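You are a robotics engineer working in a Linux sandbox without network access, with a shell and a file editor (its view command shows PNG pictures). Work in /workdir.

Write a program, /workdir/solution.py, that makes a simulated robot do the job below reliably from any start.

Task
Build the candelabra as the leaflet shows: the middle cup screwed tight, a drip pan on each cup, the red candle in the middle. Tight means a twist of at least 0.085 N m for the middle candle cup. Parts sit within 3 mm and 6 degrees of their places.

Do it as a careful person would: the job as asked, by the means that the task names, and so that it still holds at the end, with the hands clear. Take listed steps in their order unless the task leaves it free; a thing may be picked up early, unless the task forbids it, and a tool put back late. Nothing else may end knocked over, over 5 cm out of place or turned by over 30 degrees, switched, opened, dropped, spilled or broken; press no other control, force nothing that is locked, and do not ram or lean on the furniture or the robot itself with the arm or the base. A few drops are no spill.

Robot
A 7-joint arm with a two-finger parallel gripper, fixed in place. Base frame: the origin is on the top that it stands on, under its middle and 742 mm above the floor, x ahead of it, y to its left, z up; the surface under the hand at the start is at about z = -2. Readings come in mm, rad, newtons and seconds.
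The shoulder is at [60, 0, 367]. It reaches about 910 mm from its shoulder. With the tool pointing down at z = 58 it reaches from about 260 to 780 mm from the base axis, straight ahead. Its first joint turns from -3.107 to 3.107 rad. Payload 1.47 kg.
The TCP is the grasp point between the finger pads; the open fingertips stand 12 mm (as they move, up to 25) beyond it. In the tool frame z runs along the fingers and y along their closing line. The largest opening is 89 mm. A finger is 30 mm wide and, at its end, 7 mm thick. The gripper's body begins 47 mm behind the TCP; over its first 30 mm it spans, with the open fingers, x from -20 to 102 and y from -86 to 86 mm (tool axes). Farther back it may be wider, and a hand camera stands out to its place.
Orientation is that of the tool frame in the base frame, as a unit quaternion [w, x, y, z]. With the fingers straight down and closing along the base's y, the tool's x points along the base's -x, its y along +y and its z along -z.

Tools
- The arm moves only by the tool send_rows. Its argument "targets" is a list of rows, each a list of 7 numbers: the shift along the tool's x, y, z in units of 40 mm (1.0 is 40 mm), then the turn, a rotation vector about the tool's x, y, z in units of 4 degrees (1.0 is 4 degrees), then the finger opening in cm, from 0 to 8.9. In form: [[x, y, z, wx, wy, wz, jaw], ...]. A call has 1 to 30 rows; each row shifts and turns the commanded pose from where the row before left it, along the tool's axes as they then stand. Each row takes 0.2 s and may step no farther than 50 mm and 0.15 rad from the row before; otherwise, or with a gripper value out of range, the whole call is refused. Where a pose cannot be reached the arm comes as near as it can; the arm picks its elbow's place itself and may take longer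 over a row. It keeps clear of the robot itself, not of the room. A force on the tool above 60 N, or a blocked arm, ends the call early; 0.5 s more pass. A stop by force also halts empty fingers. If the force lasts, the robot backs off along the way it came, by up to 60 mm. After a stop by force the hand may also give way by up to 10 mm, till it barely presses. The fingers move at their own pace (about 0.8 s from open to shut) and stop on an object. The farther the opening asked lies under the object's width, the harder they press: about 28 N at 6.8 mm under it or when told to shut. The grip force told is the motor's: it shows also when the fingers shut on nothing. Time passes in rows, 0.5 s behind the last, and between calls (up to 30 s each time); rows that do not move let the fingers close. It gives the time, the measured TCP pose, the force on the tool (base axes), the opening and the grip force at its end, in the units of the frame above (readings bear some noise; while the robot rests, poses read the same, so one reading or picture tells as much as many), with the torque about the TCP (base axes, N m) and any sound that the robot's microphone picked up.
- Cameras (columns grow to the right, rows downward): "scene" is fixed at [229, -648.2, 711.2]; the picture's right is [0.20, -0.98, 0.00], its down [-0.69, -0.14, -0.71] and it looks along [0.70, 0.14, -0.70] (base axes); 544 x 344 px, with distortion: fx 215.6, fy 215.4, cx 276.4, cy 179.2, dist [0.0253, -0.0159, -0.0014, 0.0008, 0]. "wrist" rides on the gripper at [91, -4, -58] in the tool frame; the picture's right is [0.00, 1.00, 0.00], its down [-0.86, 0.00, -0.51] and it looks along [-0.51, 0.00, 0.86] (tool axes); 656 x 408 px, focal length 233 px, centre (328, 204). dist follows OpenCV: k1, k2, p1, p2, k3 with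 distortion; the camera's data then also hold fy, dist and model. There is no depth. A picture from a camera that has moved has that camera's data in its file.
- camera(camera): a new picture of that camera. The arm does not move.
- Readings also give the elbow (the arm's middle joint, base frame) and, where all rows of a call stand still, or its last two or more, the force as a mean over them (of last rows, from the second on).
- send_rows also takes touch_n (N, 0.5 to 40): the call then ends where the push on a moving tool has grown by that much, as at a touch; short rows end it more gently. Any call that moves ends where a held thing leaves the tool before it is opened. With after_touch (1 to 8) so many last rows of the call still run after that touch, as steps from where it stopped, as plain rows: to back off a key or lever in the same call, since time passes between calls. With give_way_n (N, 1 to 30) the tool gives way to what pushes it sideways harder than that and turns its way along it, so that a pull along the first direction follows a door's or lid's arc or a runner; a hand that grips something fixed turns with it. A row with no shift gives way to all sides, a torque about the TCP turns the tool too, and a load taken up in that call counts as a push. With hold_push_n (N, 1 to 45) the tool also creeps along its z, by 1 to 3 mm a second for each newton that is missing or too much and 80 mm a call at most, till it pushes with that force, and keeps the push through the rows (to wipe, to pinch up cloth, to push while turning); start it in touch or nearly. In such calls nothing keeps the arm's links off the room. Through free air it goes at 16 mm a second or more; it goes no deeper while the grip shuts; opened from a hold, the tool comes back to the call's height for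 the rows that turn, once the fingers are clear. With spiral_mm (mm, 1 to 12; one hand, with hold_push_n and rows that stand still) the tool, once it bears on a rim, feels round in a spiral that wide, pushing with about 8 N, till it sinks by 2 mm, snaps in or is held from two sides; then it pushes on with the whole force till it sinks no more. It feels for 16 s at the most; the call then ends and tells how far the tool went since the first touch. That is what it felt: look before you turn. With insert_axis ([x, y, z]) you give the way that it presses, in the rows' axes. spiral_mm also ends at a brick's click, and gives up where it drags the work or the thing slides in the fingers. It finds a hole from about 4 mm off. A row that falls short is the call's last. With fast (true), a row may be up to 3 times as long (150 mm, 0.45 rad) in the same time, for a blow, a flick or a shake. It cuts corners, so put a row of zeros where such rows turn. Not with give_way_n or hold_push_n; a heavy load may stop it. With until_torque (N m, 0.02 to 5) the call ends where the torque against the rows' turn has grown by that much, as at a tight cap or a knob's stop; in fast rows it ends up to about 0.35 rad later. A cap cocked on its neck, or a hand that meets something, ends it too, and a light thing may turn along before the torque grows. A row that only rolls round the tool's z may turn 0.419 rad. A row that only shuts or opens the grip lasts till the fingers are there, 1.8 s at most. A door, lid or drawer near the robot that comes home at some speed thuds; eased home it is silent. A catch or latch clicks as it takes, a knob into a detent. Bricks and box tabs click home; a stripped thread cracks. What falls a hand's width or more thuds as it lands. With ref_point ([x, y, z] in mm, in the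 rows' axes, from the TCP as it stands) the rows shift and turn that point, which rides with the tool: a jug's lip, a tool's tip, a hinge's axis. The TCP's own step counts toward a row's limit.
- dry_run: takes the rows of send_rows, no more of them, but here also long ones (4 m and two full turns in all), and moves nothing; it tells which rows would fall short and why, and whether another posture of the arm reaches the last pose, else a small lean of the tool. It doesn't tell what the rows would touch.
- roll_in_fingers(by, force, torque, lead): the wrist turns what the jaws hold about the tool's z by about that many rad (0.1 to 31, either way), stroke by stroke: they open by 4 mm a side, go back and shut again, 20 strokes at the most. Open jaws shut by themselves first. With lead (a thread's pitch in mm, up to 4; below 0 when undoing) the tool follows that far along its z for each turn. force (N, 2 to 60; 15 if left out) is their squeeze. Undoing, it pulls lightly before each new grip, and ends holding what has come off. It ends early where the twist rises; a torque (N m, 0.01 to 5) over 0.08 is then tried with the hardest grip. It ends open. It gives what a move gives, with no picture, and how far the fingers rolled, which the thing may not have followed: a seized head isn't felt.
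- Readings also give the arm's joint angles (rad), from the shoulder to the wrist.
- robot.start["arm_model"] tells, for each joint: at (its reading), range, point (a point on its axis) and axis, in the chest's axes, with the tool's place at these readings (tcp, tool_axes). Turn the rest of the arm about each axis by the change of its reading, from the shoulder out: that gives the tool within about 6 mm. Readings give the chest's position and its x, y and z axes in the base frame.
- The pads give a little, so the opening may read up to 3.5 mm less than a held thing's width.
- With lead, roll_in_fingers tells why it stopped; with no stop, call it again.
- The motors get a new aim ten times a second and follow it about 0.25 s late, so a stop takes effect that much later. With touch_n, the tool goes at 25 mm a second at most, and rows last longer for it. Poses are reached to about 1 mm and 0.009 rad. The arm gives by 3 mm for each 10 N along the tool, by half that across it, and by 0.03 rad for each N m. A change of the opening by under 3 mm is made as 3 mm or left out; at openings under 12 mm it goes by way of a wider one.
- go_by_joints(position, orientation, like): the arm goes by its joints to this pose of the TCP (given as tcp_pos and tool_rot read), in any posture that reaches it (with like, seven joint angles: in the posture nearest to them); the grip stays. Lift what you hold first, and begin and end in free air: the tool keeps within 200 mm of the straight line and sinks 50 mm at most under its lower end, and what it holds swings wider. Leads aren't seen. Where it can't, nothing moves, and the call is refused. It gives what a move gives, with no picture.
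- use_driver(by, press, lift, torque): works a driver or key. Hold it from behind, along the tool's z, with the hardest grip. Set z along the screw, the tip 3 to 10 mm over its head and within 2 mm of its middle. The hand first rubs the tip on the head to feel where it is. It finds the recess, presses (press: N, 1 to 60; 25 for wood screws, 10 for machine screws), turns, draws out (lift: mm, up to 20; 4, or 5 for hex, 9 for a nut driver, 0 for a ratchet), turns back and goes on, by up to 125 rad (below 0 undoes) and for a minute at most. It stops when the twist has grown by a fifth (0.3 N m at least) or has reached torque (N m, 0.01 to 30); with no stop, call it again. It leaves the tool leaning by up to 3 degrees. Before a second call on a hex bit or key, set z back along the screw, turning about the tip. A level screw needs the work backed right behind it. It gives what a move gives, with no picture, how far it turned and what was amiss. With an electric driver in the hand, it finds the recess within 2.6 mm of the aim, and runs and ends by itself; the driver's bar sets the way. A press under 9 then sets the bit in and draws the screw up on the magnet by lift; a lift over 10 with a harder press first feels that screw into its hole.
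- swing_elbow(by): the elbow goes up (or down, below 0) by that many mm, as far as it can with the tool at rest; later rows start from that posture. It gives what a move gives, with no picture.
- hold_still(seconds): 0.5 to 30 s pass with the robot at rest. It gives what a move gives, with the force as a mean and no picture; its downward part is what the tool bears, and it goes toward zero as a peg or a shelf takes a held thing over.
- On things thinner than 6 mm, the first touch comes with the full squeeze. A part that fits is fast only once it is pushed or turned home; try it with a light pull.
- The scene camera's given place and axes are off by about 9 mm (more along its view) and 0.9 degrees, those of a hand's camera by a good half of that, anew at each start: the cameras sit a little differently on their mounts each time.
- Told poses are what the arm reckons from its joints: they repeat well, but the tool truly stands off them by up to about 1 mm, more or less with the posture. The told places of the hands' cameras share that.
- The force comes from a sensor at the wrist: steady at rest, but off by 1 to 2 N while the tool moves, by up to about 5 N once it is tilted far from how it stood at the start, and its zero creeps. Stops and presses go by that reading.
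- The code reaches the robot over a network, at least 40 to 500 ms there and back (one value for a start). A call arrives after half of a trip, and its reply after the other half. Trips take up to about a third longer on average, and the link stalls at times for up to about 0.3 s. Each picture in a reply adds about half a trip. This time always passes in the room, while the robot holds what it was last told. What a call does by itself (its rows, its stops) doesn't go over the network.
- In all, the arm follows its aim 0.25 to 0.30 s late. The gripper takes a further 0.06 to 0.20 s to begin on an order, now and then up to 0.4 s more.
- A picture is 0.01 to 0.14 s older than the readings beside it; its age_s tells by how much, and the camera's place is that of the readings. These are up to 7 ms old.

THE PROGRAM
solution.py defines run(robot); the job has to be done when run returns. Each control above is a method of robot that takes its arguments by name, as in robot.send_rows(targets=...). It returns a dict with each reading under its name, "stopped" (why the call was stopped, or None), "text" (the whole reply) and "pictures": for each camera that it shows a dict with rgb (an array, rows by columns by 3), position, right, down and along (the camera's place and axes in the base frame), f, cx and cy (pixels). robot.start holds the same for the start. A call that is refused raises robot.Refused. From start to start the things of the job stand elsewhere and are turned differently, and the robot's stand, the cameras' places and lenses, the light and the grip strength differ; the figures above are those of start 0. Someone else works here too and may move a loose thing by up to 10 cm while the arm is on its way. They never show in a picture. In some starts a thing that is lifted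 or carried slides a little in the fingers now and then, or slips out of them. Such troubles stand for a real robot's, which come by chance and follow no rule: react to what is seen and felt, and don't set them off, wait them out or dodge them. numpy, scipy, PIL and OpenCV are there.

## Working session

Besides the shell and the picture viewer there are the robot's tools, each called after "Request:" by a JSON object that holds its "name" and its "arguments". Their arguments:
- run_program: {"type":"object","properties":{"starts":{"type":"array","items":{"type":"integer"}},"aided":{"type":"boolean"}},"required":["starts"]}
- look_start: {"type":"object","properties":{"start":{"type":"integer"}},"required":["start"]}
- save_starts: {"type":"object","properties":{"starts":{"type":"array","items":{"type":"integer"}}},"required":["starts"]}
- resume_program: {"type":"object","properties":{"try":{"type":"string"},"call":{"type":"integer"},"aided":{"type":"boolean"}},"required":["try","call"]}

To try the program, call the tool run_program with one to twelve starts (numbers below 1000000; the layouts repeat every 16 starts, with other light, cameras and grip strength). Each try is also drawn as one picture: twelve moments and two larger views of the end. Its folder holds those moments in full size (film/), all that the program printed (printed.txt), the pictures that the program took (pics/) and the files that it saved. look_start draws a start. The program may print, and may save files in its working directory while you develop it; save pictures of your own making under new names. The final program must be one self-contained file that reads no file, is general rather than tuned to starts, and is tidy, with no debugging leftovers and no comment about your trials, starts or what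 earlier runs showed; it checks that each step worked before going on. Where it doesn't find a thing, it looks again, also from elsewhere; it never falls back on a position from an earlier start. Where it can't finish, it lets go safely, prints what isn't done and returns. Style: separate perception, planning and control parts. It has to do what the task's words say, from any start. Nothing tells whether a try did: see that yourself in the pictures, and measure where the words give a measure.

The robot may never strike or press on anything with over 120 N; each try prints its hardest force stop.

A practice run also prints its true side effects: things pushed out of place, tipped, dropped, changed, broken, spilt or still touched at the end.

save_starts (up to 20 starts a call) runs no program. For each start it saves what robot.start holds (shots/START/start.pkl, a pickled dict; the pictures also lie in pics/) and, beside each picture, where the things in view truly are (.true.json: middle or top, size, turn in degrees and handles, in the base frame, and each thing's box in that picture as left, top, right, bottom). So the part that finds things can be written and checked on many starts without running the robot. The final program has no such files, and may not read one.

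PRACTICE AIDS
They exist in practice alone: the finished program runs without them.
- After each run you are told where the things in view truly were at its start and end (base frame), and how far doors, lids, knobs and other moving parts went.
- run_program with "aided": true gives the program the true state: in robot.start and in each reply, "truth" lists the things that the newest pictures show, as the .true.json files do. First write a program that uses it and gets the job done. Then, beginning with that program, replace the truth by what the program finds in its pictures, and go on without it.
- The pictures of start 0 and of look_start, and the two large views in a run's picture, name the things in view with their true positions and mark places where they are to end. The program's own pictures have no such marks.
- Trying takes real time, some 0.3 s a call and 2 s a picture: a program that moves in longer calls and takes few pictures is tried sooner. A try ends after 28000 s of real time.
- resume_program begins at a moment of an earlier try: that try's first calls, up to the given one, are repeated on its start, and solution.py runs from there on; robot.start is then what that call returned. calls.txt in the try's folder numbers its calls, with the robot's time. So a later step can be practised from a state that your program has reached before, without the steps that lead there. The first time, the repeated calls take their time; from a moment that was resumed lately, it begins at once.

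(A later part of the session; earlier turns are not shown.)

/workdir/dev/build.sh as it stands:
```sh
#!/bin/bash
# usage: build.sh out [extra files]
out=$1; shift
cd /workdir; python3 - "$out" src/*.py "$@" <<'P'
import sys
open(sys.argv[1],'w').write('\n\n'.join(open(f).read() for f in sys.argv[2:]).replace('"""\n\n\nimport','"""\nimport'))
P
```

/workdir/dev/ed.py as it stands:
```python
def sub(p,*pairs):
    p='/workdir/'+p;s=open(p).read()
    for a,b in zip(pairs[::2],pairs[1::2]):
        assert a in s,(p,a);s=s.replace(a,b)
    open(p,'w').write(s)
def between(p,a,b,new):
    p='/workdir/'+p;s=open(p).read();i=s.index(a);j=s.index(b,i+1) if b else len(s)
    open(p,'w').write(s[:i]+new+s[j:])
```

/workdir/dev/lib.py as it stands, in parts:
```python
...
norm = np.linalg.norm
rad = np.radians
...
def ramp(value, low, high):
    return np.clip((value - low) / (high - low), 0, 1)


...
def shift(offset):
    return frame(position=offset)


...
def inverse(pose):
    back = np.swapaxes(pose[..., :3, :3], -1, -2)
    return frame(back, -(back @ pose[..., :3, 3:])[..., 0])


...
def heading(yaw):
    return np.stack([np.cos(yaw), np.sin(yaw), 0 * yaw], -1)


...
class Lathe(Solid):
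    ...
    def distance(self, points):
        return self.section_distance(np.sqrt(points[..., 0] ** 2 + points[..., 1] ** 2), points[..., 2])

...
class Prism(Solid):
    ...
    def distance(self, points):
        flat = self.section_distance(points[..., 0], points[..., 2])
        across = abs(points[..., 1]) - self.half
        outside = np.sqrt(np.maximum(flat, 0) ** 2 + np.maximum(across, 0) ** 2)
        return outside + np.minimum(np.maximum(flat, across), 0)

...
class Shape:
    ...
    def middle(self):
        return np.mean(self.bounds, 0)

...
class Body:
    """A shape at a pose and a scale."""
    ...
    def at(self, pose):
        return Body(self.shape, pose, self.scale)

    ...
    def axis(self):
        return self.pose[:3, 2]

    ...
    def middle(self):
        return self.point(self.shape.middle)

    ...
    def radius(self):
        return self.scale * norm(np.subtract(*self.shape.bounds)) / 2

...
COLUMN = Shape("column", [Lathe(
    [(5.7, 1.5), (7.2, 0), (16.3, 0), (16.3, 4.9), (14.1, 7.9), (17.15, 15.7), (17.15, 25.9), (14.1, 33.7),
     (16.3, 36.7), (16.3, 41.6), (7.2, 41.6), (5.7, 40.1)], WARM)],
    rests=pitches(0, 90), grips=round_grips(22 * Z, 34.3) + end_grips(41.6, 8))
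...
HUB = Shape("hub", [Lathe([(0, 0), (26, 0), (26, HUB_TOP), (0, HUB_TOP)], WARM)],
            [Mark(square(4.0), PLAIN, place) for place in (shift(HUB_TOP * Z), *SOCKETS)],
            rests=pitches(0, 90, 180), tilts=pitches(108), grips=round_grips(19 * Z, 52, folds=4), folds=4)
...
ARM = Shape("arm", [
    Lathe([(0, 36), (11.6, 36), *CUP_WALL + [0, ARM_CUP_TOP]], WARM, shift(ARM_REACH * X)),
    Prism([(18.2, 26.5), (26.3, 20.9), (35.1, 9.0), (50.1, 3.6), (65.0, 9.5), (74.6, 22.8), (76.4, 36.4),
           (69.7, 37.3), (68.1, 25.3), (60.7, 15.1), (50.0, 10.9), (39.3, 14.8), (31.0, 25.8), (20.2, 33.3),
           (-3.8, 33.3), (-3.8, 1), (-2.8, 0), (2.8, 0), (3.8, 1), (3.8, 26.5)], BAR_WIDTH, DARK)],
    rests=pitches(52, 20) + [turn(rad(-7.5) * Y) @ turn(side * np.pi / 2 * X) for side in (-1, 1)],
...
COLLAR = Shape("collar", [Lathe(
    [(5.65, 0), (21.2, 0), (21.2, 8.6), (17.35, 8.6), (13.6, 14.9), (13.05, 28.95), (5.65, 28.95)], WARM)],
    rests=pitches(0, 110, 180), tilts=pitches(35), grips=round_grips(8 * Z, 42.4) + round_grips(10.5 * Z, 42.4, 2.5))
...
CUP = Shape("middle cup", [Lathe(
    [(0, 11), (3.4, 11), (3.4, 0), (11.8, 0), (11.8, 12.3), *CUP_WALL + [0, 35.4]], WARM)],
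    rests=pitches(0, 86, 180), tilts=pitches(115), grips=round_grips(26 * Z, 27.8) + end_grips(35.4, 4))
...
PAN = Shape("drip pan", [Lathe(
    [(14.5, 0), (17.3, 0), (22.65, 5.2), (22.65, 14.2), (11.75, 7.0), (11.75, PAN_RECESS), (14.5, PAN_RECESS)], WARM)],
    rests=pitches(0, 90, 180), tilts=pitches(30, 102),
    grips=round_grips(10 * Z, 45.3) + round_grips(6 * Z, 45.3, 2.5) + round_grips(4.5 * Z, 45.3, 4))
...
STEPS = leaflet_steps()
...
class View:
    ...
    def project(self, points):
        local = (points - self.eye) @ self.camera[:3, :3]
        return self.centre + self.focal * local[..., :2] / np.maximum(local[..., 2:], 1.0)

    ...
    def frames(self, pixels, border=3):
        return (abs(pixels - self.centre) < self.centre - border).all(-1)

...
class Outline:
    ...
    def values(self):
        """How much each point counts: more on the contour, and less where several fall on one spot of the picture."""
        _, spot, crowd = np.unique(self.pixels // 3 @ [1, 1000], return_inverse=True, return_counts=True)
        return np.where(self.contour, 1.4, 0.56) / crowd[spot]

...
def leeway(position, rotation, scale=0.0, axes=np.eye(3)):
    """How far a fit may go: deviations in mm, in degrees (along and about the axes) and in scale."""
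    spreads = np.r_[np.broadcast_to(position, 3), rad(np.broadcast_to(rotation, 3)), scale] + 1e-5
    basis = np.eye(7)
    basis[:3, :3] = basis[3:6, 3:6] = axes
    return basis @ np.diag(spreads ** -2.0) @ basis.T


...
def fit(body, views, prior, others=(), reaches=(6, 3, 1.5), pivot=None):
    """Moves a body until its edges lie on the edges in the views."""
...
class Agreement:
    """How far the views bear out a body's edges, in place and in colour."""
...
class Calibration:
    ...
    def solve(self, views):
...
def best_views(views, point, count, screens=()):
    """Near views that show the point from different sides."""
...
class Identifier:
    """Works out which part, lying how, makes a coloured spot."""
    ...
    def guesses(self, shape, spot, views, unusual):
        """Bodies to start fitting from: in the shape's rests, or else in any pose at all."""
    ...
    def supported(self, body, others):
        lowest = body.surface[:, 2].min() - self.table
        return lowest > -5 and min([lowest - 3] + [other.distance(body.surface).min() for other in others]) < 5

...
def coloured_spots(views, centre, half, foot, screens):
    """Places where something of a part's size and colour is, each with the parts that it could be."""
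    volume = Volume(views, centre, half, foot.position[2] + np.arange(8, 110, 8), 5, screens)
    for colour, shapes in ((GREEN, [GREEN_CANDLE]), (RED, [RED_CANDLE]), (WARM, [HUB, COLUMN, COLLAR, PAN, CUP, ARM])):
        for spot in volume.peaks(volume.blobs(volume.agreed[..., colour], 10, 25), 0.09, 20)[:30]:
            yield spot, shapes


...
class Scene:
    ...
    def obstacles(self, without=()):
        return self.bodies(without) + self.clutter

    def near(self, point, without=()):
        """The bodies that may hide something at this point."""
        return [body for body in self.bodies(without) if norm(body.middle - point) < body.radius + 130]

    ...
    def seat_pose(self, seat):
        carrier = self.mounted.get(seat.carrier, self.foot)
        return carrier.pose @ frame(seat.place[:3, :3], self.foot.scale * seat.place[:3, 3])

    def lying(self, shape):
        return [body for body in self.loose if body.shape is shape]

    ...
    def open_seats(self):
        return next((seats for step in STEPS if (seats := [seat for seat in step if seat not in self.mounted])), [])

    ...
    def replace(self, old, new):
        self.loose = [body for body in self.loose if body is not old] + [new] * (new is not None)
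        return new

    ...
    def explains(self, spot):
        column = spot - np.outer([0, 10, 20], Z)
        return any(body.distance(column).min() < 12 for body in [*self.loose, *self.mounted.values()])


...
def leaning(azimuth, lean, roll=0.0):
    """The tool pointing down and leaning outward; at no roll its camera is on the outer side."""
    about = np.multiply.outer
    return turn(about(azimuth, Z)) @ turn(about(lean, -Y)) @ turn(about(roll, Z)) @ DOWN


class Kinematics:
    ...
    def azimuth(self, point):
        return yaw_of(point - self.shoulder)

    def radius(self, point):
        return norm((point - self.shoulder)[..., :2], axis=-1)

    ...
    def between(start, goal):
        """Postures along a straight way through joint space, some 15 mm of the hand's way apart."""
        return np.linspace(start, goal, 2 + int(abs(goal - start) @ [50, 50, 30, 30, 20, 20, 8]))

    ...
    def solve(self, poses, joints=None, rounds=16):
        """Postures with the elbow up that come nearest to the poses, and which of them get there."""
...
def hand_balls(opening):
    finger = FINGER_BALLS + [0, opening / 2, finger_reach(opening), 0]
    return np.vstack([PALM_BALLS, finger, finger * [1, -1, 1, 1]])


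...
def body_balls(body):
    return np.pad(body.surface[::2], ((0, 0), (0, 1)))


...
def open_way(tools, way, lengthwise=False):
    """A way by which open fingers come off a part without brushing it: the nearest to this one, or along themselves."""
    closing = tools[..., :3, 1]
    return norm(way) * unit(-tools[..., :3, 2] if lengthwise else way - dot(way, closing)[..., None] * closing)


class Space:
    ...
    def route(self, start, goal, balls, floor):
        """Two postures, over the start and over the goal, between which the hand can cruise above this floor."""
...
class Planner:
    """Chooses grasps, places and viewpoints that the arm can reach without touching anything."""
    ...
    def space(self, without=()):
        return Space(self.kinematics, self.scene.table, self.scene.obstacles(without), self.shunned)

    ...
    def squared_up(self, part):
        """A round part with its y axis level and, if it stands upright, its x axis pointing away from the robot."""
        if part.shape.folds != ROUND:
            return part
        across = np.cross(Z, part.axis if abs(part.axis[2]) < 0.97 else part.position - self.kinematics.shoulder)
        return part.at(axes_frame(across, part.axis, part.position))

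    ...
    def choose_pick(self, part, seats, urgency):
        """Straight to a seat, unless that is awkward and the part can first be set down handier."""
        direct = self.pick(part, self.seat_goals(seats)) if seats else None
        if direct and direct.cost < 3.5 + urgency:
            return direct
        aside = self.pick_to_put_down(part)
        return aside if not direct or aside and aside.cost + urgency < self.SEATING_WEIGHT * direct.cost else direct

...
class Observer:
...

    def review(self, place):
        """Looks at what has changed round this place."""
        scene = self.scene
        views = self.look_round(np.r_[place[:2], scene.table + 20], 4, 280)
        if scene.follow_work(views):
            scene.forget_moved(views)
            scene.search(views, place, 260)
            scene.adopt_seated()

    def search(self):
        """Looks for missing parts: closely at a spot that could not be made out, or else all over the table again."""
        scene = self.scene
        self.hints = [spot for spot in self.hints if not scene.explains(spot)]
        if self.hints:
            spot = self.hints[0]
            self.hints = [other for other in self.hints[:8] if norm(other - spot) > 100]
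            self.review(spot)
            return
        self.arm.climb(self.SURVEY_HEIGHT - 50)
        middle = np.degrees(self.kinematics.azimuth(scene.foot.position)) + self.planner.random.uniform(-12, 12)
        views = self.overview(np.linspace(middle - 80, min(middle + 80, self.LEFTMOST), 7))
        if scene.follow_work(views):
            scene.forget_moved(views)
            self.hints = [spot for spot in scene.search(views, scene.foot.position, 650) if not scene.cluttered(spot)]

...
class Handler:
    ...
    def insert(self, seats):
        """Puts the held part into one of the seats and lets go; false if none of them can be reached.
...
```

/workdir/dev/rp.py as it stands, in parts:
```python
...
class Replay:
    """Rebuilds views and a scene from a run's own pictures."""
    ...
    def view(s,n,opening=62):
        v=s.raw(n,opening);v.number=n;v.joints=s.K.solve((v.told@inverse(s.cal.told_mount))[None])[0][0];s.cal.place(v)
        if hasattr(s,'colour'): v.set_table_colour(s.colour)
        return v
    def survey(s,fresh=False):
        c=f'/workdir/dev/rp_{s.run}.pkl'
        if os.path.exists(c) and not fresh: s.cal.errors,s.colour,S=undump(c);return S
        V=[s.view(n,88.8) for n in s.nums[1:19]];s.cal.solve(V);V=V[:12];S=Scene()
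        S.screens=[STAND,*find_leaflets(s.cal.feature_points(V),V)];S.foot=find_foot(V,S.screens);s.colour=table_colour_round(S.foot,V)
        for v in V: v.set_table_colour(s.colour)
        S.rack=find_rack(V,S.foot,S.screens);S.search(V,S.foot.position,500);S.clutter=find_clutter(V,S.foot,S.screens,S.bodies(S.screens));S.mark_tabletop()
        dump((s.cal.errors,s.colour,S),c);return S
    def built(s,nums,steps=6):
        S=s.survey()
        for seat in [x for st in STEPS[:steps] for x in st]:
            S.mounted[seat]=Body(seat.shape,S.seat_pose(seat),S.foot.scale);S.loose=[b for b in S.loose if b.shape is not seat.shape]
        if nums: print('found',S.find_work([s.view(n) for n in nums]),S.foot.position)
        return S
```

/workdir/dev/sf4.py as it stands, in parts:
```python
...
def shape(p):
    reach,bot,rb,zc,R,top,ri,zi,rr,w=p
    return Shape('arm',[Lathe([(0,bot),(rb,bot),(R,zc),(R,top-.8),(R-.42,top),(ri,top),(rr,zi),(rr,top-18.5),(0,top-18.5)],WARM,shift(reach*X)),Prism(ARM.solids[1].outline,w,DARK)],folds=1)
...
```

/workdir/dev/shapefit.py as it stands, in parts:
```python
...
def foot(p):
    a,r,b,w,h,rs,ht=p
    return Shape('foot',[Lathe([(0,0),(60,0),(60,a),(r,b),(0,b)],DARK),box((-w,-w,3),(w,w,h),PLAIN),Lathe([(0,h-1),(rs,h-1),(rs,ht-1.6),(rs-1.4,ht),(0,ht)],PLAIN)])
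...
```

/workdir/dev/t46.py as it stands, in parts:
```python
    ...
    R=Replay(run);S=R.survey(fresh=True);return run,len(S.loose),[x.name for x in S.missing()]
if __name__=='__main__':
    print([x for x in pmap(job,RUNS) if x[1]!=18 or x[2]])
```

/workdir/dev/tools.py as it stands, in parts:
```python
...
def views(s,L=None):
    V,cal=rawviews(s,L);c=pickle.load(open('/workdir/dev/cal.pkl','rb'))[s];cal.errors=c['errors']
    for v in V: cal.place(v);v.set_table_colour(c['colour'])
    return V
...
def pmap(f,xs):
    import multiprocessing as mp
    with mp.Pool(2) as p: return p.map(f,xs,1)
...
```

View /workdir/dev/a.png

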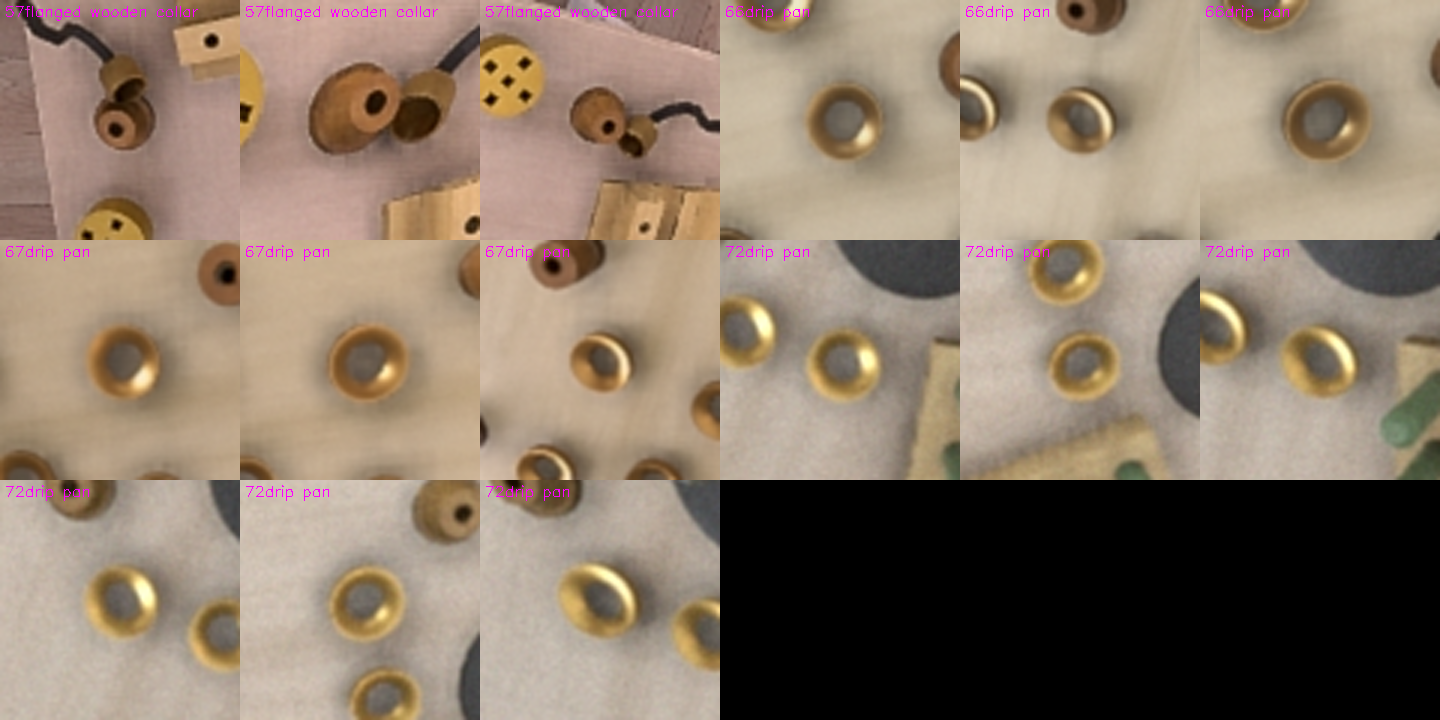

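```bash
cd /workdir && sed -n '1,/^def dark_discs/p' src/34_search.py; sed -n '/^class Identifier/,/^def coloured_spots/p' src/34_search.py
```

```text
class Volume:
    """The colours on which the views agree, at the points of a grid over the table."""

    def __init__(self, views, centre, half, heights, cell, screens=(), picture=lambda view: view.colours):
        across = np.arange(-half, half + 1, cell)
        self.cell = cell
        self.points = grid(centre[0] + across, centre[1] + across, heights).reshape(len(across), len(across), -1, 3)
        flat = self.points.reshape(-1, 3)
        moments = np.zeros((3, len(flat), picture(views[0]).shape[2]), np.float32)
        count = np.zeros(len(flat))
        for view in views:
            pixels = view.project(flat)
            seen = np.flatnonzero(sample(view.uncovered(screens), pixels))
            values = sample(picture(view), pixels[seen])
            weight = (400 / np.maximum(norm(flat[seen] - view.eye, axis=1, keepdims=True), 300)) ** 3
            count[seen] += 1
            for power in range(3):
                moments[power, seen] += weight * values ** power
        mean, mean_square = moments[1:] / (moments[0] + 1e-6) * (count >= 2)[:, None]
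        shape = self.points.shape[:3] + (-1,)
        self.mean = mean.reshape(shape)
        self.agreed = np.maximum(mean - 0.7 * np.sqrt(np.maximum(mean_square - mean ** 2, 0)), 0).reshape(shape)

    def blobs(self, values, inner, outer):
        """How much the values stand out from those round them, at these two sizes."""
        near, far = (ndimage.gaussian_filter(values, (s / self.cell, s / self.cell, 0), mode="nearest")
                     for s in (inner, outer))
        return near - far

    def peaks(self, values, least, apart):
        """The points where the values peak, the highest first."""
        across = int(2 * apart / self.cell) | 1
        found = (values > least) & (values == ndimage.maximum_filter(values, (across, across, 13)))
        return self.points[found][np.argsort(-values[found])]


def best_views(views, point, count, screens=()):
    """Near views that show the point from different sides."""
    usable = [view for view in views
              if view.frames(view.project(point), 12) and not view.hidden(point[None], [*screens, *view.hand], -3)[0]]
    chosen = []

    def merit(view):
        novelty = min([0.6] + [angle_between(view.eye - point, other.eye - point) for other in chosen])
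        return np.sqrt(novelty + 0.02) / norm(view.eye - point)

    while usable and len(chosen) < count:
        chosen.append(max(usable, key=merit))
        usable.remove(chosen[-1])
    return chosen


def likeliest(bodies, views, others, least):
    """The body with the most evidence in the views, if they bear out enough of it."""
    judged = [(Agreement(body, views, others), body) for body in bodies]
    judged = [(agreement.evidence, body) for agreement, body in judged if agreement.share > least]
    return max(judged, key=lambda pair: pair[0])[1] if judged else None


def leaflet_faces(pose, across, views):
    """Each view's picture of a leaflet's face at this pose, and where the view shows that face."""
    points = apply(pose, across[:, None, None] * Y + np.arange(25, 240, 2.5)[:, None] * (Z - LEAFLET_LEAN * X))
    for view in views:
        pixels = view.project(points)
        seen = (dot(unit(view.eye - points), pose[:3, 0] + LEAFLET_LEAN * Z) > 0.25) & (sample(view.clear, pixels) > 0)
        if seen.any():
            yield np.log(sample(view.image, pixels)[..., 2] + 20), seen


def print_agreement(pose, views):
    """From 0 to 1: how well the views agree on the print of a leaflet at this pose."""
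    total = energy = count = 0
    for light, seen in leaflet_faces(pose, np.arange(-200, 201, 2.5), views):
        detail = seen * np.tanh(20 * (cv2.GaussianBlur(light, (0, 0), 1) - cv2.GaussianBlur(light, (0, 0), 3)))
        total, energy, count = total + detail, energy + detail ** 2, count + seen
    return np.sum(total ** 2 - energy) / (np.sum((count - 1) * energy) + 500)


def leaflet_between_sides(pose, views):
    """The leaflet in this plane, sized and centred by its two side edges."""
    across = np.arange(-450, 451, 2.5)
    steps, count = 0, 50
    for light, seen in leaflet_faces(pose, across, views):
        steps = steps + abs((seen * np.tanh(30 * np.gradient(light, axis=0))).sum(1))
        count = count + seen.sum(1)
    sides = ndimage.gaussian_filter1d(steps / count, 1)
    widths = across - across[:, None]
    merit = np.where(abs(widths / LEAFLET_WIDTH - 1.05) < 0.15, sides + sides[:, None] + 0.001 * widths, 0)
    left, right = np.unravel_index(merit.argmax(), merit.shape)
    middle = (across[left] + across[right]) / 2
    return Body(LEAFLET, pose @ shift(middle * Y), (widths[left, right] + 12) / LEAFLET_WIDTH)


def find_leaflets(points, views):
    """The leaflets, as sloping planes among the features that stand above the table."""
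    points = points[(points[:, 2] > 30) & (points[:, 2] < LEAFLET_TOP) & (norm(points, axis=1) < 1200)]
    points = points[np.unique((points // 6).astype(int), axis=0, return_index=True)[1]]
    yaws = rad(np.arange(0, 360, 0.5))
    leaflets = []
    while len(points) > 8:
        offsets = (heading(yaws) + LEAFLET_LEAN * Z) @ points.T
        votes = np.array([np.bincount((row + 1500.5).astype(int), minlength=3000) for row in offsets], np.float32)
        best, cell = np.unravel_index(cv2.GaussianBlur(votes, (13, 1), 2).argmax(), votes.shape)
        on_plane = abs(offsets[best] - cell + 1500) < 5
        if on_plane.sum() < 8:
            break
        along = np.median(dot(points[on_plane], heading(yaws[best] + np.pi / 2)))
        pose = turn(yaws[best] * Z) @ shift([cell - 1500, along, 0])
        points = points[~on_plane]
        if print_agreement(pose, views) > 0.33:
            for nudge in (turn(0.02 * Z), shift(2 * X), turn(0.01 * Z), shift(X), turn(0.005 * Z)):
                pose = max((pose, pose @ nudge, pose @ inverse(nudge)), key=lambda p: print_agreement(p, views))
            if print_agreement(pose, views) > 0.5:
                leaflets.append(leaflet_between_sides(pose, views))
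                points = points[leaflets[-1].distance(points) > 25]
    return leaflets


def dark_discs(views, centre, half, height, screens):
class Identifier:
    """Works out which part, lying how, makes a coloured spot."""

    def __init__(self, views, foot, screens):
        self.views, self.screens = views, screens
        self.table, self.scale = foot.position[2], foot.scale
        self.masks = {view: view.uncovered([foot, *screens]) for view in views}
        self.random = np.random.default_rng(0)

    def colour_scores(self, shape, poses, views):
        """For each pose: how well the pictures' colours suit the shape there, and it keeps above the table."""
        scores, lowest = [], np.inf
        for solid in (s for s in shape.solids if s.colour is not None):
            points = solid.surface(4.0)
            points = points[np.linspace(0, len(points) - 1, 41).astype(int)]
            points = apply_each(poses, self.scale * apply(solid.pose, points))
            lowest = np.minimum(lowest, points[..., 2].min(1))
            for view in views:
                pixels = view.project(points)
                in_sight = sample(self.masks[view], pixels)
                scores.append(np.where(in_sight, view.colour_at(pixels, solid.colour), 0.4).mean(1))
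        return np.mean(scores, 0) - 0.02 * np.maximum(self.table - 2 - lowest, 0)

    def climb(self, shape, poses, spot, views, freedom):
        """The best of the poses after some random improvement, and its score."""
        poses = poses[np.argsort(-self.colour_scores(shape, poses, views))[:6]]
        for size in (1, 1, 0.5, 0.5):
            steps = self.random.normal(size=(2, 20 * len(poses), 3)) * size
            steps[:, :len(poses)] = 0
            moves = shift(spot + steps[0] * [3, 3, 3 * freedom]) @ turn(0.1 * steps[1] * [freedom, freedom, 1])
            tries = moves @ shift(-spot) @ np.tile(poses, (20, 1, 1))
            scores = self.colour_scores(shape, tries, views).reshape(20, -1)
            poses = tries.reshape(20, -1, 4, 4)[scores.argmax(0), np.arange(len(poses))]
        return poses[scores.max(0).argmax()], scores.max()

    def guesses(self, shape, spot, views, unusual):
        """Bodies to start fitting from: in the shape's rests, or else in any pose at all."""
        first = shape.solids[0]
        anchor = shift(-self.scale * apply(first.pose, (first.low + first.high) / 2))
        if unusual:
            rotations = Rotation.random(2500 if shape is ARM else 200, random_state=self.random)
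            families = np.split(shift(spot) @ frame(rotations.as_matrix()) @ anchor, 2)
        else:
            families = []
            for rest in shape.rests:
                lift = self.table - Body(shape, rest @ anchor, self.scale).surface[:, 2].min()
                if abs(lift + 8 - spot[2]) < 20 + shape.height / 2:
                    yaws = turn(np.outer(rad(np.arange(0, 360, 1.5)), Z))
                    offsets = self.random.uniform(-1, 1, (len(yaws), 3)) * [1, 1, 0] * max(2 * first.high[0] - 24, 4)
                    families.append(shift([*spot[:2], lift] + offsets) @ yaws @ rest @ anchor)
        for family in families:
            pose, score = self.climb(shape, family, spot, views, float(unusual))
            body = Body(shape, pose, self.scale)
            yield score, body
            if shape is not ARM and (unusual or abs(body.axis[2]) < 0.9):
                yield score, body.at(turned_about(pose, np.pi * (pose[:3, 0] if unusual else Z), body.middle))

    def supported(self, body, others):
        lowest = body.surface[:, 2].min() - self.table
        return lowest > -5 and min([lowest - 3] + [other.distance(body.surface).min() for other in others]) < 5

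    def identify(self, spot, shapes, others):
        views = best_views(self.views, spot, 4, self.screens)
        if len(views) < 2:
            return None
        others = [*self.screens, *(b for b in others if norm(b.middle - spot) < b.radius + 120)]
        least = 0.55 if shapes[0] in CANDLES else 0.65
        judged = []
        for unusual, enough in ((False, least + 0.12), (True, least)):
            guesses = [guess for shape in shapes for guess in self.guesses(shape, spot, views[:3], unusual)]
            bar = max([0.3] + [0.6 * score for score, _ in guesses])
            for body in (body for score, body in guesses if score > bar):
                around = list(others)
                if body.shape in CANDLES and body.axis[2] > 0.97:
                    around.append(Body(SLEEVE, shift([*body.position[:2], self.table]), self.scale))
                prior = leeway(5, 10) if unusual or body.shape is ARM else leeway((5, 5, 3), (2, 2, 15))
                for reaches in ((5, 3.5), (2.5, 1.5)):
                    body = turned_to_sockets(body, views) if body.shape is HUB else body
                    body = fit(body, views, prior, around, reaches)
                agreement = Agreement(body, views, around)
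                if agreement.share > least and self.supported(body, around):
                    merit = (agreement.share - least + 0.05 * (1 - unusual)) * agreement.seen
                    judged.append((merit, agreement.share, body))
            _, share, body = max(judged, key=lambda entry: entry[0], default=(0, 0, None))
            if share > enough:
                return body
        return None


def turned_to_sockets(hub, views):
    """The hub turned about its axis so that its sockets lie on the dark spots of its top."""
    poses = hub.pose @ turn(np.outer(rad(np.arange(-45, 45, 2)), Z))
    sockets = apply_each(poses, hub.scale * np.vstack([apply(s, grid([-2, 2], [-2, 2], [0])) for s in SOCKETS]))
    light = sum(np.log(sample(view.image, view.project(sockets))[..., 0] + 10).mean(1) for view in views)
    return hub.at(poses[light.argmin()])


def coloured_spots(views, centre, half, foot, screens):
```

```bash
cd /workdir/dev && cat > t56.py <<'E'
from rp import *
def job(a):
    run,c=a;c=np.array(c,float);out=[]
    R=Replay(run);S=R.survey();V=[R.view(k,88.8) for k in R.nums[1:13]]
    spots=[s for s,_ in coloured_spots(V,S.foot.position,500,S.foot,S.screens)];spot=min(spots,key=lambda s:norm(s-c))
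    I=Identifier(V,S.foot,S.screens);views=best_views(V,spot,4,S.screens);others=S.near(spot)
    out.append(f'{run} {c} spot {spot} explained {S.explains(spot)} near {[(b.shape.name,b.middle) for b in S.loose if norm(b.middle-c)<40]}')
    for rep in range(2):
      for sc,b in I.guesses(PAN,spot,views[:3],False):
        b0=b
        for r in ((5,3.5),(2.5,1.5)): b=fit(b,views,leeway((5,5,3),(2,2,15)),others,r)
        A=Agreement(b,views,others);out.append(f'  {sc:.2f} {b0.middle} -> {b.middle} {b.axis[2]:.1f} share {A.share:.2f} {A.seen} {I.supported(b,others)}')
    b=fit(Body(PAN,shift([*c[:2],S.table]),S.foot.scale),views,leeway((5,5,3),(2,2,15)),others,(5,3.5,2.5,1.5));out.append(f'  truth {b.middle} {Agreement(b,views,others).share:.2f}')
    return '\n'.join(out)
for r in pmap(job,[('039_start66',(446,-182,4)),('040_start67',(421,265,1)),('040_start72',(452,5,4)),('040_start72',(494,66,4))]): print(r)
E
timeout 500 python3 t56.py
```

```text
039_start66 [ 446. -182.    4.] spot [ 449.67 -169.03    4.91] explained False near []
  0.43 [ 449.47 -179.93    3.73] -> [ 446.49 -183.56    3.83] 1.0 share 0.66 213.08000000000004 True
  0.38 [ 446.06 -170.41   18.48] -> [ 446.86 -172.81   14.53] -0.0 share 0.35 174.58969230769233 True
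  0.38 [ 446.06 -170.41   18.48] -> [ 448.1  -172.97   15.73] 0.0 share 0.33 176.94051515151517 True
  0.46 [ 449.9  -180.38    3.73] -> [ 446.73 -181.99    4.9 ] -1.0 share 0.56 251.56799999999998 True
  0.43 [ 449.15 -178.91    3.73] -> [ 446.51 -183.65    3.8 ] 1.0 share 0.65 219.40800000000004 True
  0.38 [ 453.88 -175.24   18.48] -> [ 452.44 -175.6    16.13] -0.0 share 0.29 184.7628181818182 True
  0.38 [ 453.88 -175.24   18.48] -> [ 451.1  -178.18   16.97] 0.0 share 0.25 180.20100000000002 True
  0.46 [ 449.26 -180.16    3.73] -> [ 446.83 -182.01    4.89] -1.0 share 0.54 254.35399999999998 True
  truth [ 446.44 -183.53    3.81] 0.64
040_start67 [421. 265.   1.] spot [415.24 275.66   1.55] explained False near []
  0.60 [421.44 265.57   0.91] -> [422.7  264.22   0.95] 1.0 share 0.63 208.698 True
  0.58 [428.81 276.44  16.81] -> [427.08 277.28  16.99] -0.0 share 0.28 141.3228484848485 True
  0.58 [428.81 276.44  16.81] -> [428.78 275.53  17.97] 0.0 share 0.26 136.49466666666666 True
  0.65 [422.59 265.7    0.91] -> [421.58 265.49   2.01] -1.0 share 0.56 225.62600000000003 True
  0.60 [421.59 265.73   0.91] -> [422.89 264.28   0.54] 1.0 share 0.63 204.75000000000006 True
  0.58 [427.24 275.96  16.81] -> [426.24 278.14  17.8 ] 0.0 share 0.27 136.95551515151516 True
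  0.58 [427.24 275.96  16.81] -> [427.28 277.1   17.95] 0.0 share 0.26 151.01918181818183 True
  0.64 [422.06 266.1    0.91] -> [421.65 265.58   1.89] -1.0 share 0.55 225.74400000000003 True
  truth [422.69 264.3    0.85] 0.64
040_start72 [452.   5.   4.] spot [439.5   15.97   3.71] explained False near []
  0.65 [451.66   5.42   3.4 ] -> [452.48   4.46   3.89] 1.0 share 0.63 210.854 True
  0.54 [440.81  14.36  20.04] -> [442.37  14.82  16.1 ] 0.0 share 0.28 148.7601561771562 True
  0.54 [440.81  14.36  20.04] -> [440.31  16.    15.07] -0.0 share 0.29 154.496 False
  0.66 [453.89   5.88   3.4 ] -> [452.02   6.51   4.19] -1.0 share 0.59 251.424 True
  0.65 [451.42   5.95   3.4 ] -> [452.41   4.36   4.  ] 1.0 share 0.63 209.608 True
  0.55 [442.35  -0.07  20.04] -> [444.03   7.98  15.32] -0.0 share 0.32 156.8836666666667 True
  0.55 [442.35  -0.07  20.04] -> [440.77  -0.06  16.63] 0.0 share 0.28 159.94402564102566 True
  0.67 [452.76   5.99   3.4 ] -> [452.17   6.61   4.17] -1.0 share 0.57 251.09400000000002 True
  truth [452.3    4.63   4.18] 0.64
040_start72 [494.  66.   4.] spot [484.5   75.97   3.71] explained False near []
  0.63 [495.05  65.71   3.4 ] -> [495.08  64.97   3.61] 1.0 share 0.65 222.13800000000003 True
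  0.57 [484.72  60.19  20.04] -> [489.48  71.94  13.88] -0.0 share 0.38 185.64607692307695 False
  0.57 [484.72  60.19  20.04] -> [483.58  62.43  13.38] 0.0 share 0.28 161.55345454545457 False
  0.67 [495.14  66.05   3.4 ] -> [494.53  66.81   3.71] -1.0 share 0.56 252.512 True
  0.64 [494.67  65.76   3.4 ] -> [495.16  65.1    3.67] 1.0 share 0.65 240.95400000000004 True
  0.57 [484.34  59.33  20.04] -> [489.17  72.07  14.1 ] -0.0 share 0.39 182.05707692307695 False
  0.57 [484.34  59.33  20.04] -> [484.    61.07  12.71] 0.0 share 0.26 163.48715151515154 False
  0.66 [494.91  67.97   3.4 ] -> [494.58  67.01   3.96] -1.0 share 0.53 256.16200000000003 True
  truth [495.02  65.03   3.62] 0.65
```

```bash
cd /workdir/dev && cat > t57.py <<'E'
from rp import *
RUNS=sorted(os.path.basename(d) for d in glob.glob('/workdir/runs/039_*')+glob.glob('/workdir/runs/040_*'))
def job(run):
    R=Replay(run);S=R.survey();rows=[]
    for k in R.nums[1:60]:
        v=R.view(k,88.8)
        for b in S.lying(PAN):
            d=norm(v.eye-b.middle)
            if d<520 and v.frames(v.project(b.middle),40) and (v.eye-b.middle)[2]>0.75*d and v.project(b.middle)[1]<260:
                o=S.near(b.middle,[b]);f=fit(b,[v],leeway((3,3,1),1),o,(3,1.5,1.5));A=Agreement(f,[v],o)
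                if A.seen>30 and A.share>.4: rows.append((d,A.share))
    rows=np.array(rows).reshape(-1,2)
    return run,[ (round(float(np.median(rows[m,1])),2),int(m.sum())) if (m:=(rows[:,0]>a)&(rows[:,0]<=b)).any() else None for a,b in((0,240),(240,320),(320,400),(400,520))]
for r in pmap(job,RUNS): print(*r)
E
timeout 550 python3 t57.py
```

```text
039_start55 [(0.8, 1), (0.83, 2), None, (0.59, 4)]
039_start56 [(0.81, 14), (0.75, 8), (0.7, 1), (0.62, 8)]
039_start57 [None, (0.79, 2), (0.77, 2), (0.57, 10)]
039_start58 [(0.79, 6), (0.83, 3), (0.83, 2), (0.64, 12)]
039_start59 [(0.78, 5), (0.67, 2), (0.69, 2), (0.58, 9)]
039_start60 [(0.81, 10), (0.7, 8), None, (0.63, 8)]
039_start61 [(0.84, 20), (0.82, 9), (0.76, 7), (0.65, 9)]
039_start62 [None, (0.74, 1), (0.62, 1), (0.74, 10)]
039_start63 [(0.78, 5), (0.75, 4), (0.74, 7), (0.61, 6)]
039_start64 [(0.85, 10), (0.8, 7), (0.73, 4), (0.73, 6)]
039_start65 [(0.86, 4), (0.84, 3), None, (0.66, 10)]
039_start66 [None, (0.74, 16), (0.71, 6), (0.68, 10)]
040_start67 [(0.84, 5), (0.81, 5), (0.79, 3), (0.61, 5)]
040_start68 [(0.77, 3), (0.77, 3), (0.64, 1), (0.62, 10)]
040_start69 [(0.85, 15), (0.8, 15), (0.77, 5), (0.67, 10)]
040_start70 [(0.85, 5), (0.78, 3), (0.77, 5), (0.65, 10)]
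040_start72 [(0.74, 1), (0.76, 8), (0.73, 3), (0.6, 4)]
040_start76 [(0.78, 5), (0.76, 7), None, (0.66, 9)]
040_start78 [None, None, None, (0.68, 10)]
040_start82 [(0.78, 4), (0.74, 9), (0.75, 4), (0.7, 12)]
040_start83 [(0.79, 4), (0.77, 4), (0.77, 7), (0.67, 10)]
040_start84 [(0.79, 5), (0.74, 14), (0.73, 5), (0.63, 10)]
040_start85 [(0.85, 10), (0.82, 6), (0.79, 5), (0.69, 9)]
040_start86 [(0.86, 5), (0.77, 3), (0.74, 4), (0.66, 9)]
```

```bash
cd /workdir && python3 - <<'E'
import sys;sys.path.insert(0,'dev')
from ed import *
sub('src/52_observer.py',"def review(self, place):","def review(self, place, nearest=280):","scene.table + 20], 4, 280)","scene.table + 20], 4, nearest)","self.review(spot)","self.review(spot, self.planner.random.uniform(200, 260))")
E
dev/build.sh dev/lib.py dev/debug.py && cd dev && cat > t58.py <<'E'
from rp import *
RUNS=sorted(os.path.basename(d) for d in glob.glob('/workdir/runs/039_*')+glob.glob('/workdir/runs/040_*'))
RUNS=list({int(r.split('start')[1])%16:r for r in RUNS}.values())
STEP={COLUMN:0,HUB:1,ARM:2,COLLAR:3,CUP:4,PAN:5}
def check(R,S,P,p):
    pick=P.choose_pick(p,S.open_seats(),3)
    if not pick: return 'NONE'
    tool=pick.pose@pick.grasp;way=open_way(tool,pick.manner.way,pick.manner.lengthwise)
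    K=R.K;n,_=K.solve(tool[None]);far,ok=K.solve(shift(way)@tool[None],n)
    home=K.solve((shift([450,0,400])@leaning(0,0))[None])[0][0];w=p.scale*pick.grip.width
    r=P.space().route(home,far[0],hand_balls(round(w+pick.manner.room)),S.skyline)
    far2,ok2=K.solve(shift(pick.manner.way)@tool[None],n)
    r2=P.space([p]).route(far2[0],home,np.vstack([hand_balls(round(w)),body_balls(p.at(inverse(tool)@pick.pose))]),S.skyline)
    return 'ok' if ok[0] and r and r2 else f'route {bool(ok[0])} {bool(r)} {bool(r2)}'
def job(run):
    R=Replay(run);S0=R.survey();rng=np.random.default_rng(int(run.split('start')[1]));out=[];n=0
    for i,b in enumerate(S0.loose):
        if b.shape not in STEP: continue
        for rep in range(int(sys.argv[1]) if b.shape is not ARM else 2):
            S=R.built([],STEP[b.shape]);P=Planner(R.K,S);p=min(S.lying(b.shape),key=lambda q:norm(q.middle-b.middle));S.replace(p,None)
            for _ in range(20):
                q=p.at(shift(rng.uniform(40,100)*heading(rng.uniform(0,7)))@p.pose)
                if min(o.distance(q.surface).min() for o in S.obstacles())>5: break
            else: continue
            q=P.squared_up(q);S.loose.append(q);n+=1
            if (r:=check(R,S,P,q))!='ok':
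                near=sorted((round(o.distance(q.surface).min()),o.shape.name[:8]) for o in S.obstacles([q]))[:3]
                out.append(f'{run} {b.shape.name} {p.middle[:2].round()}->{q.middle[:2].round()} {r} stem {norm((q.middle-S.foot.position)[:2]):.0f} {near}')
    return n,out
if __name__=='__main__':
    rs=pmap(job,RUNS);print(sum(n for n,_ in rs),sum(len(o) for _,o in rs))
    for _,o in rs:
        for l in o: print(l)
E
time timeout 3000 python3 t58.py 4
```

```text
688 18
040_start72 drip pan [648. -16.]->[638. -99.] NONE stem 101 [(12, 'foot'), (52, 'arm'), (53, 'rack')]
039_start57 middle cup [319.   2.]->[349.  54.] route False False True stem 114 [(13, 'candle b'), (30, 'red cand'), (37, 'foot')]
040_start76 arm [ 881. -166.]->[ 935. -208.] NONE stem 429 [(94, 'arm'), (97, 'arm'), (109, 'rack')]
039_start61 drip pan [245. 369.]->[260. 300.] route True False True stem 131 [(11, 'candle b'), (26, 'green ca'), (44, 'green ca')]
040_start78 middle cup [574. 108.]->[498.  93.] route True False True stem 97 [(6, 'foot'), (38, 'arm'), (54, 'column')]
040_start78 drip pan [236.  51.]->[195.  85.] route False True True stem 340 [(28, 'candle b'), (45, 'green ca'), (51, 'green ca')]
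040_start78 drip pan [236.  51.]->[143.  50.] NONE stem 384 [(11, "robot's "), (87, 'candle b'), (89, 'leaflet')]
039_start63 middle cup [ 425. -112.]->[ 377. -132.] route True False False stem 218 [(18, 'leaflet'), (96, 'candle b'), (118, 'green ca')]
039_start64 drip pan [ 826. -172.]->[ 860. -228.] NONE stem 255 [(124, 'drip pan'), (128, 'drip pan'), (148, 'arm')]
039_start64 drip pan [881. -50.]->[962. -53.] NONE stem 411 [(52, 'clutter'), (131, 'drip pan'), (142, 'drip pan')]
039_start64 drip pan [881. -50.]->[928. -78.] NONE stem 368 [(87, 'clutter'), (88, 'drip pan'), (111, 'drip pan')]
039_start64 drip pan [881. -50.]->[953. -48.] NONE stem 405 [(48, 'clutter'), (128, 'drip pan'), (133, 'drip pan')]
039_start65 collar [ 831. -251.]->[ 885. -234.] NONE stem 415 [(87, 'rack'), (302, 'middle c'), (320, 'arm')]
040_start84 arm [ 868. -264.]->[ 920. -287.] NONE stem 357 [(83, 'rack'), (167, 'arm'), (217, 'arm')]
040_start85 arm [761. 464.]->[750. 551.] NONE stem 390 [(85, 'rack'), (142, 'arm'), (190, 'arm')]
040_start85 arm [761. 464.]->[848. 437.] NONE stem 458 [(78, 'rack'), (193, 'arm'), (239, 'arm')]
040_start86 arm [732. 519.]->[815. 498.] NONE stem 384 [(11, 'rack'), (72, 'arm'), (176, 'arm')]
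040_start86 arm [732. 519.]->[768. 565.] NONE stem 373 [(70, 'rack'), (129, 'arm'), (174, 'arm')]
real	6m35.870s
user	11m56.091s
sys	0m30.610s
```

```bash
cd /workdir && python3 - <<'E'
import sys;sys.path.insert(0,'dev')
from ed import *
between('src/40_kinematics.py',"        drift = -joints * [0, 0, 0.5, 0, 0.05, 0, 0]\n","    def solve(self, poses","""        excess = np.maximum(abs(joints[:, 6:]) - self.high[6] + 0.1, 0)
        return -joints * (ramp(excess, 0.07, 0) * [0, 0, 0.5, 0, 0.05, 0, 0] + excess * [0, 0, 0, 0, 0, 0, 1.2])

""")
E
cat dev/ed.py; sed -n '/def easing/,/def strain/p' src/40_kinematics.py; dev/build.sh dev/lib.py dev/debug.py && cd dev && cat > t59.py <<'E'
from t58 import *
def job(a):
    run,r=a;R=Replay(run);out=''
    for ang in range(0,360,30):
        S=R.built([],5);P=Planner(R.K,S);p=S.lying(PAN)[0];S.loose=[b for b in S.loose if b.shape is not PAN]
        for seat in STEPS[5][1:]: S.mounted[seat]=Body(PAN,S.seat_pose(seat),S.foot.scale)
        q=p.at(shift(S.foot.position+r*heading(R.K.azimuth(S.foot.position)+rad(ang))))
        if min(o.distance(q.surface).min() for o in S.obstacles())<0: out+=' #';continue
        q=P.squared_up(q);S.loose.append(q);c=check(R,S,P,q);out+=' '+{'o':'+','N':'-','r':'r'}[c[0]]
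    return f'{run} R={R.K.radius(S.foot.position):.0f} {r:4d} {out}'
if __name__=='__main__':
    for l in pmap(job,[(run,r) for run in RUNS[:int(sys.argv[1])] for r in (86,100,120)]): print(l)
E
timeout 100 python3 t51.py 040_start78 "[(152,90),(170,60),(195,85),(165,20)]";time timeout 3000 python3 t59.py 4
```

```text
def sub(p,*pairs):
    p='/workdir/'+p;s=open(p).read()
    for a,b in zip(pairs[::2],pairs[1::2]):
        assert a in s,(p,a);s=s.replace(a,b)
    open(p,'w').write(s)
def between(p,a,b,new):
    p='/workdir/'+p;s=open(p).read();i=s.index(a);j=s.index(b,i+1) if b else len(s)
    open(p,'w').write(s[:i]+new+s[j:])
    def easing(self, joints):
        """The way in which the arm would rather move: the elbow up, unless the last joint is near its end."""
        excess = np.maximum(abs(joints[:, 6:]) - self.high[6] + 0.1, 0)
        return -joints * (ramp(excess, 0.07, 0) * [0, 0, 0.5, 0, 0.05, 0, 0] + excess * [0, 0, 0, 0, 0, 0, 1.2])

    def solve(self, poses, joints=None, rounds=16):
        """Postures with the elbow up that come nearest to the poses, and which of them get there."""
        joints = self.first_guess(poses) if joints is None else np.broadcast_to(joints, (len(poses), 7))
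        for number in range(rounds):
            links = self.links(joints)
            tool, jacobian = links[-1] @ self.tool, self.jacobians(links)
            error = np.c_[(poses - tool)[:, :3, 3] / self.LEVER,
                          np.cross(tool[:, :3, :3], poses[:, :3, :3], axis=1).sum(2) / 2]
            drift = self.easing(joints) * (number < rounds - 5)
            damping = (2e-4 + 0.05 * dot(error, error))[:, None, None] * np.eye(6)
            mobility = jacobian @ np.swapaxes(jacobian, 1, 2) + damping
            effort = np.linalg.solve(mobility, error[..., None] - jacobian @ drift[..., None])
            step = drift + (jacobian * effort).sum(1)
            joints = joints + step / np.maximum(abs(step).max(1, keepdims=True) / 0.5, 1)
            joints[:, 6] = wrap(joints[:, 6])
            joints[:, :6] = joints[:, :6].clip(self.low[:6], self.high[:6])
        return joints, (norm(error, axis=1) < 2e-3) & (abs(joints[:, 6]) < self.high[6])

    def strain(self, joints):
(152, 90) aside 16.3 z [-0.66  0.67 -0.34] way [ 45.1  -12.7   37.48] 7.0 False True True True 8
(170, 60) aside 10.5 z [-0.48  0.14 -0.87] way [ -1.23 -46.84  37.48] 16.0 False True True True 8
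(195, 85) NONE 19
(165, 20) aside 12.7 z [-0.5   0.04 -0.87] way [10.37 29.54 62.61] 7.0 False True True True 12
039_start55 R=340   86  - - - - - - - r - + + +
039_start55 R=340  100  + # - - # - r r - + + +
039_start55 R=340  120  + # - # # # r + r + + +
040_start72 R=486   86  # # # # # # # # # # # #
040_start72 R=486  100  - + + + + + # # + - - +
040_start72 R=486  120  + + + r r + # # + + + +
039_start57 R=401   86  + + + r + - - + - - + +
039_start57 R=401  100  + + + + + - - + + + + +
039_start57 R=401  120  + + + + + # + + + + + +
039_start58 R=538   86  # # # # # # # # # # # #
039_start58 R=538  100  + - + + r - r + - + + -
039_start58 R=538  120  + + + + + + + r + + + #
real	4m35.234s
user	8m16.594s
sys	0m10.058s
```

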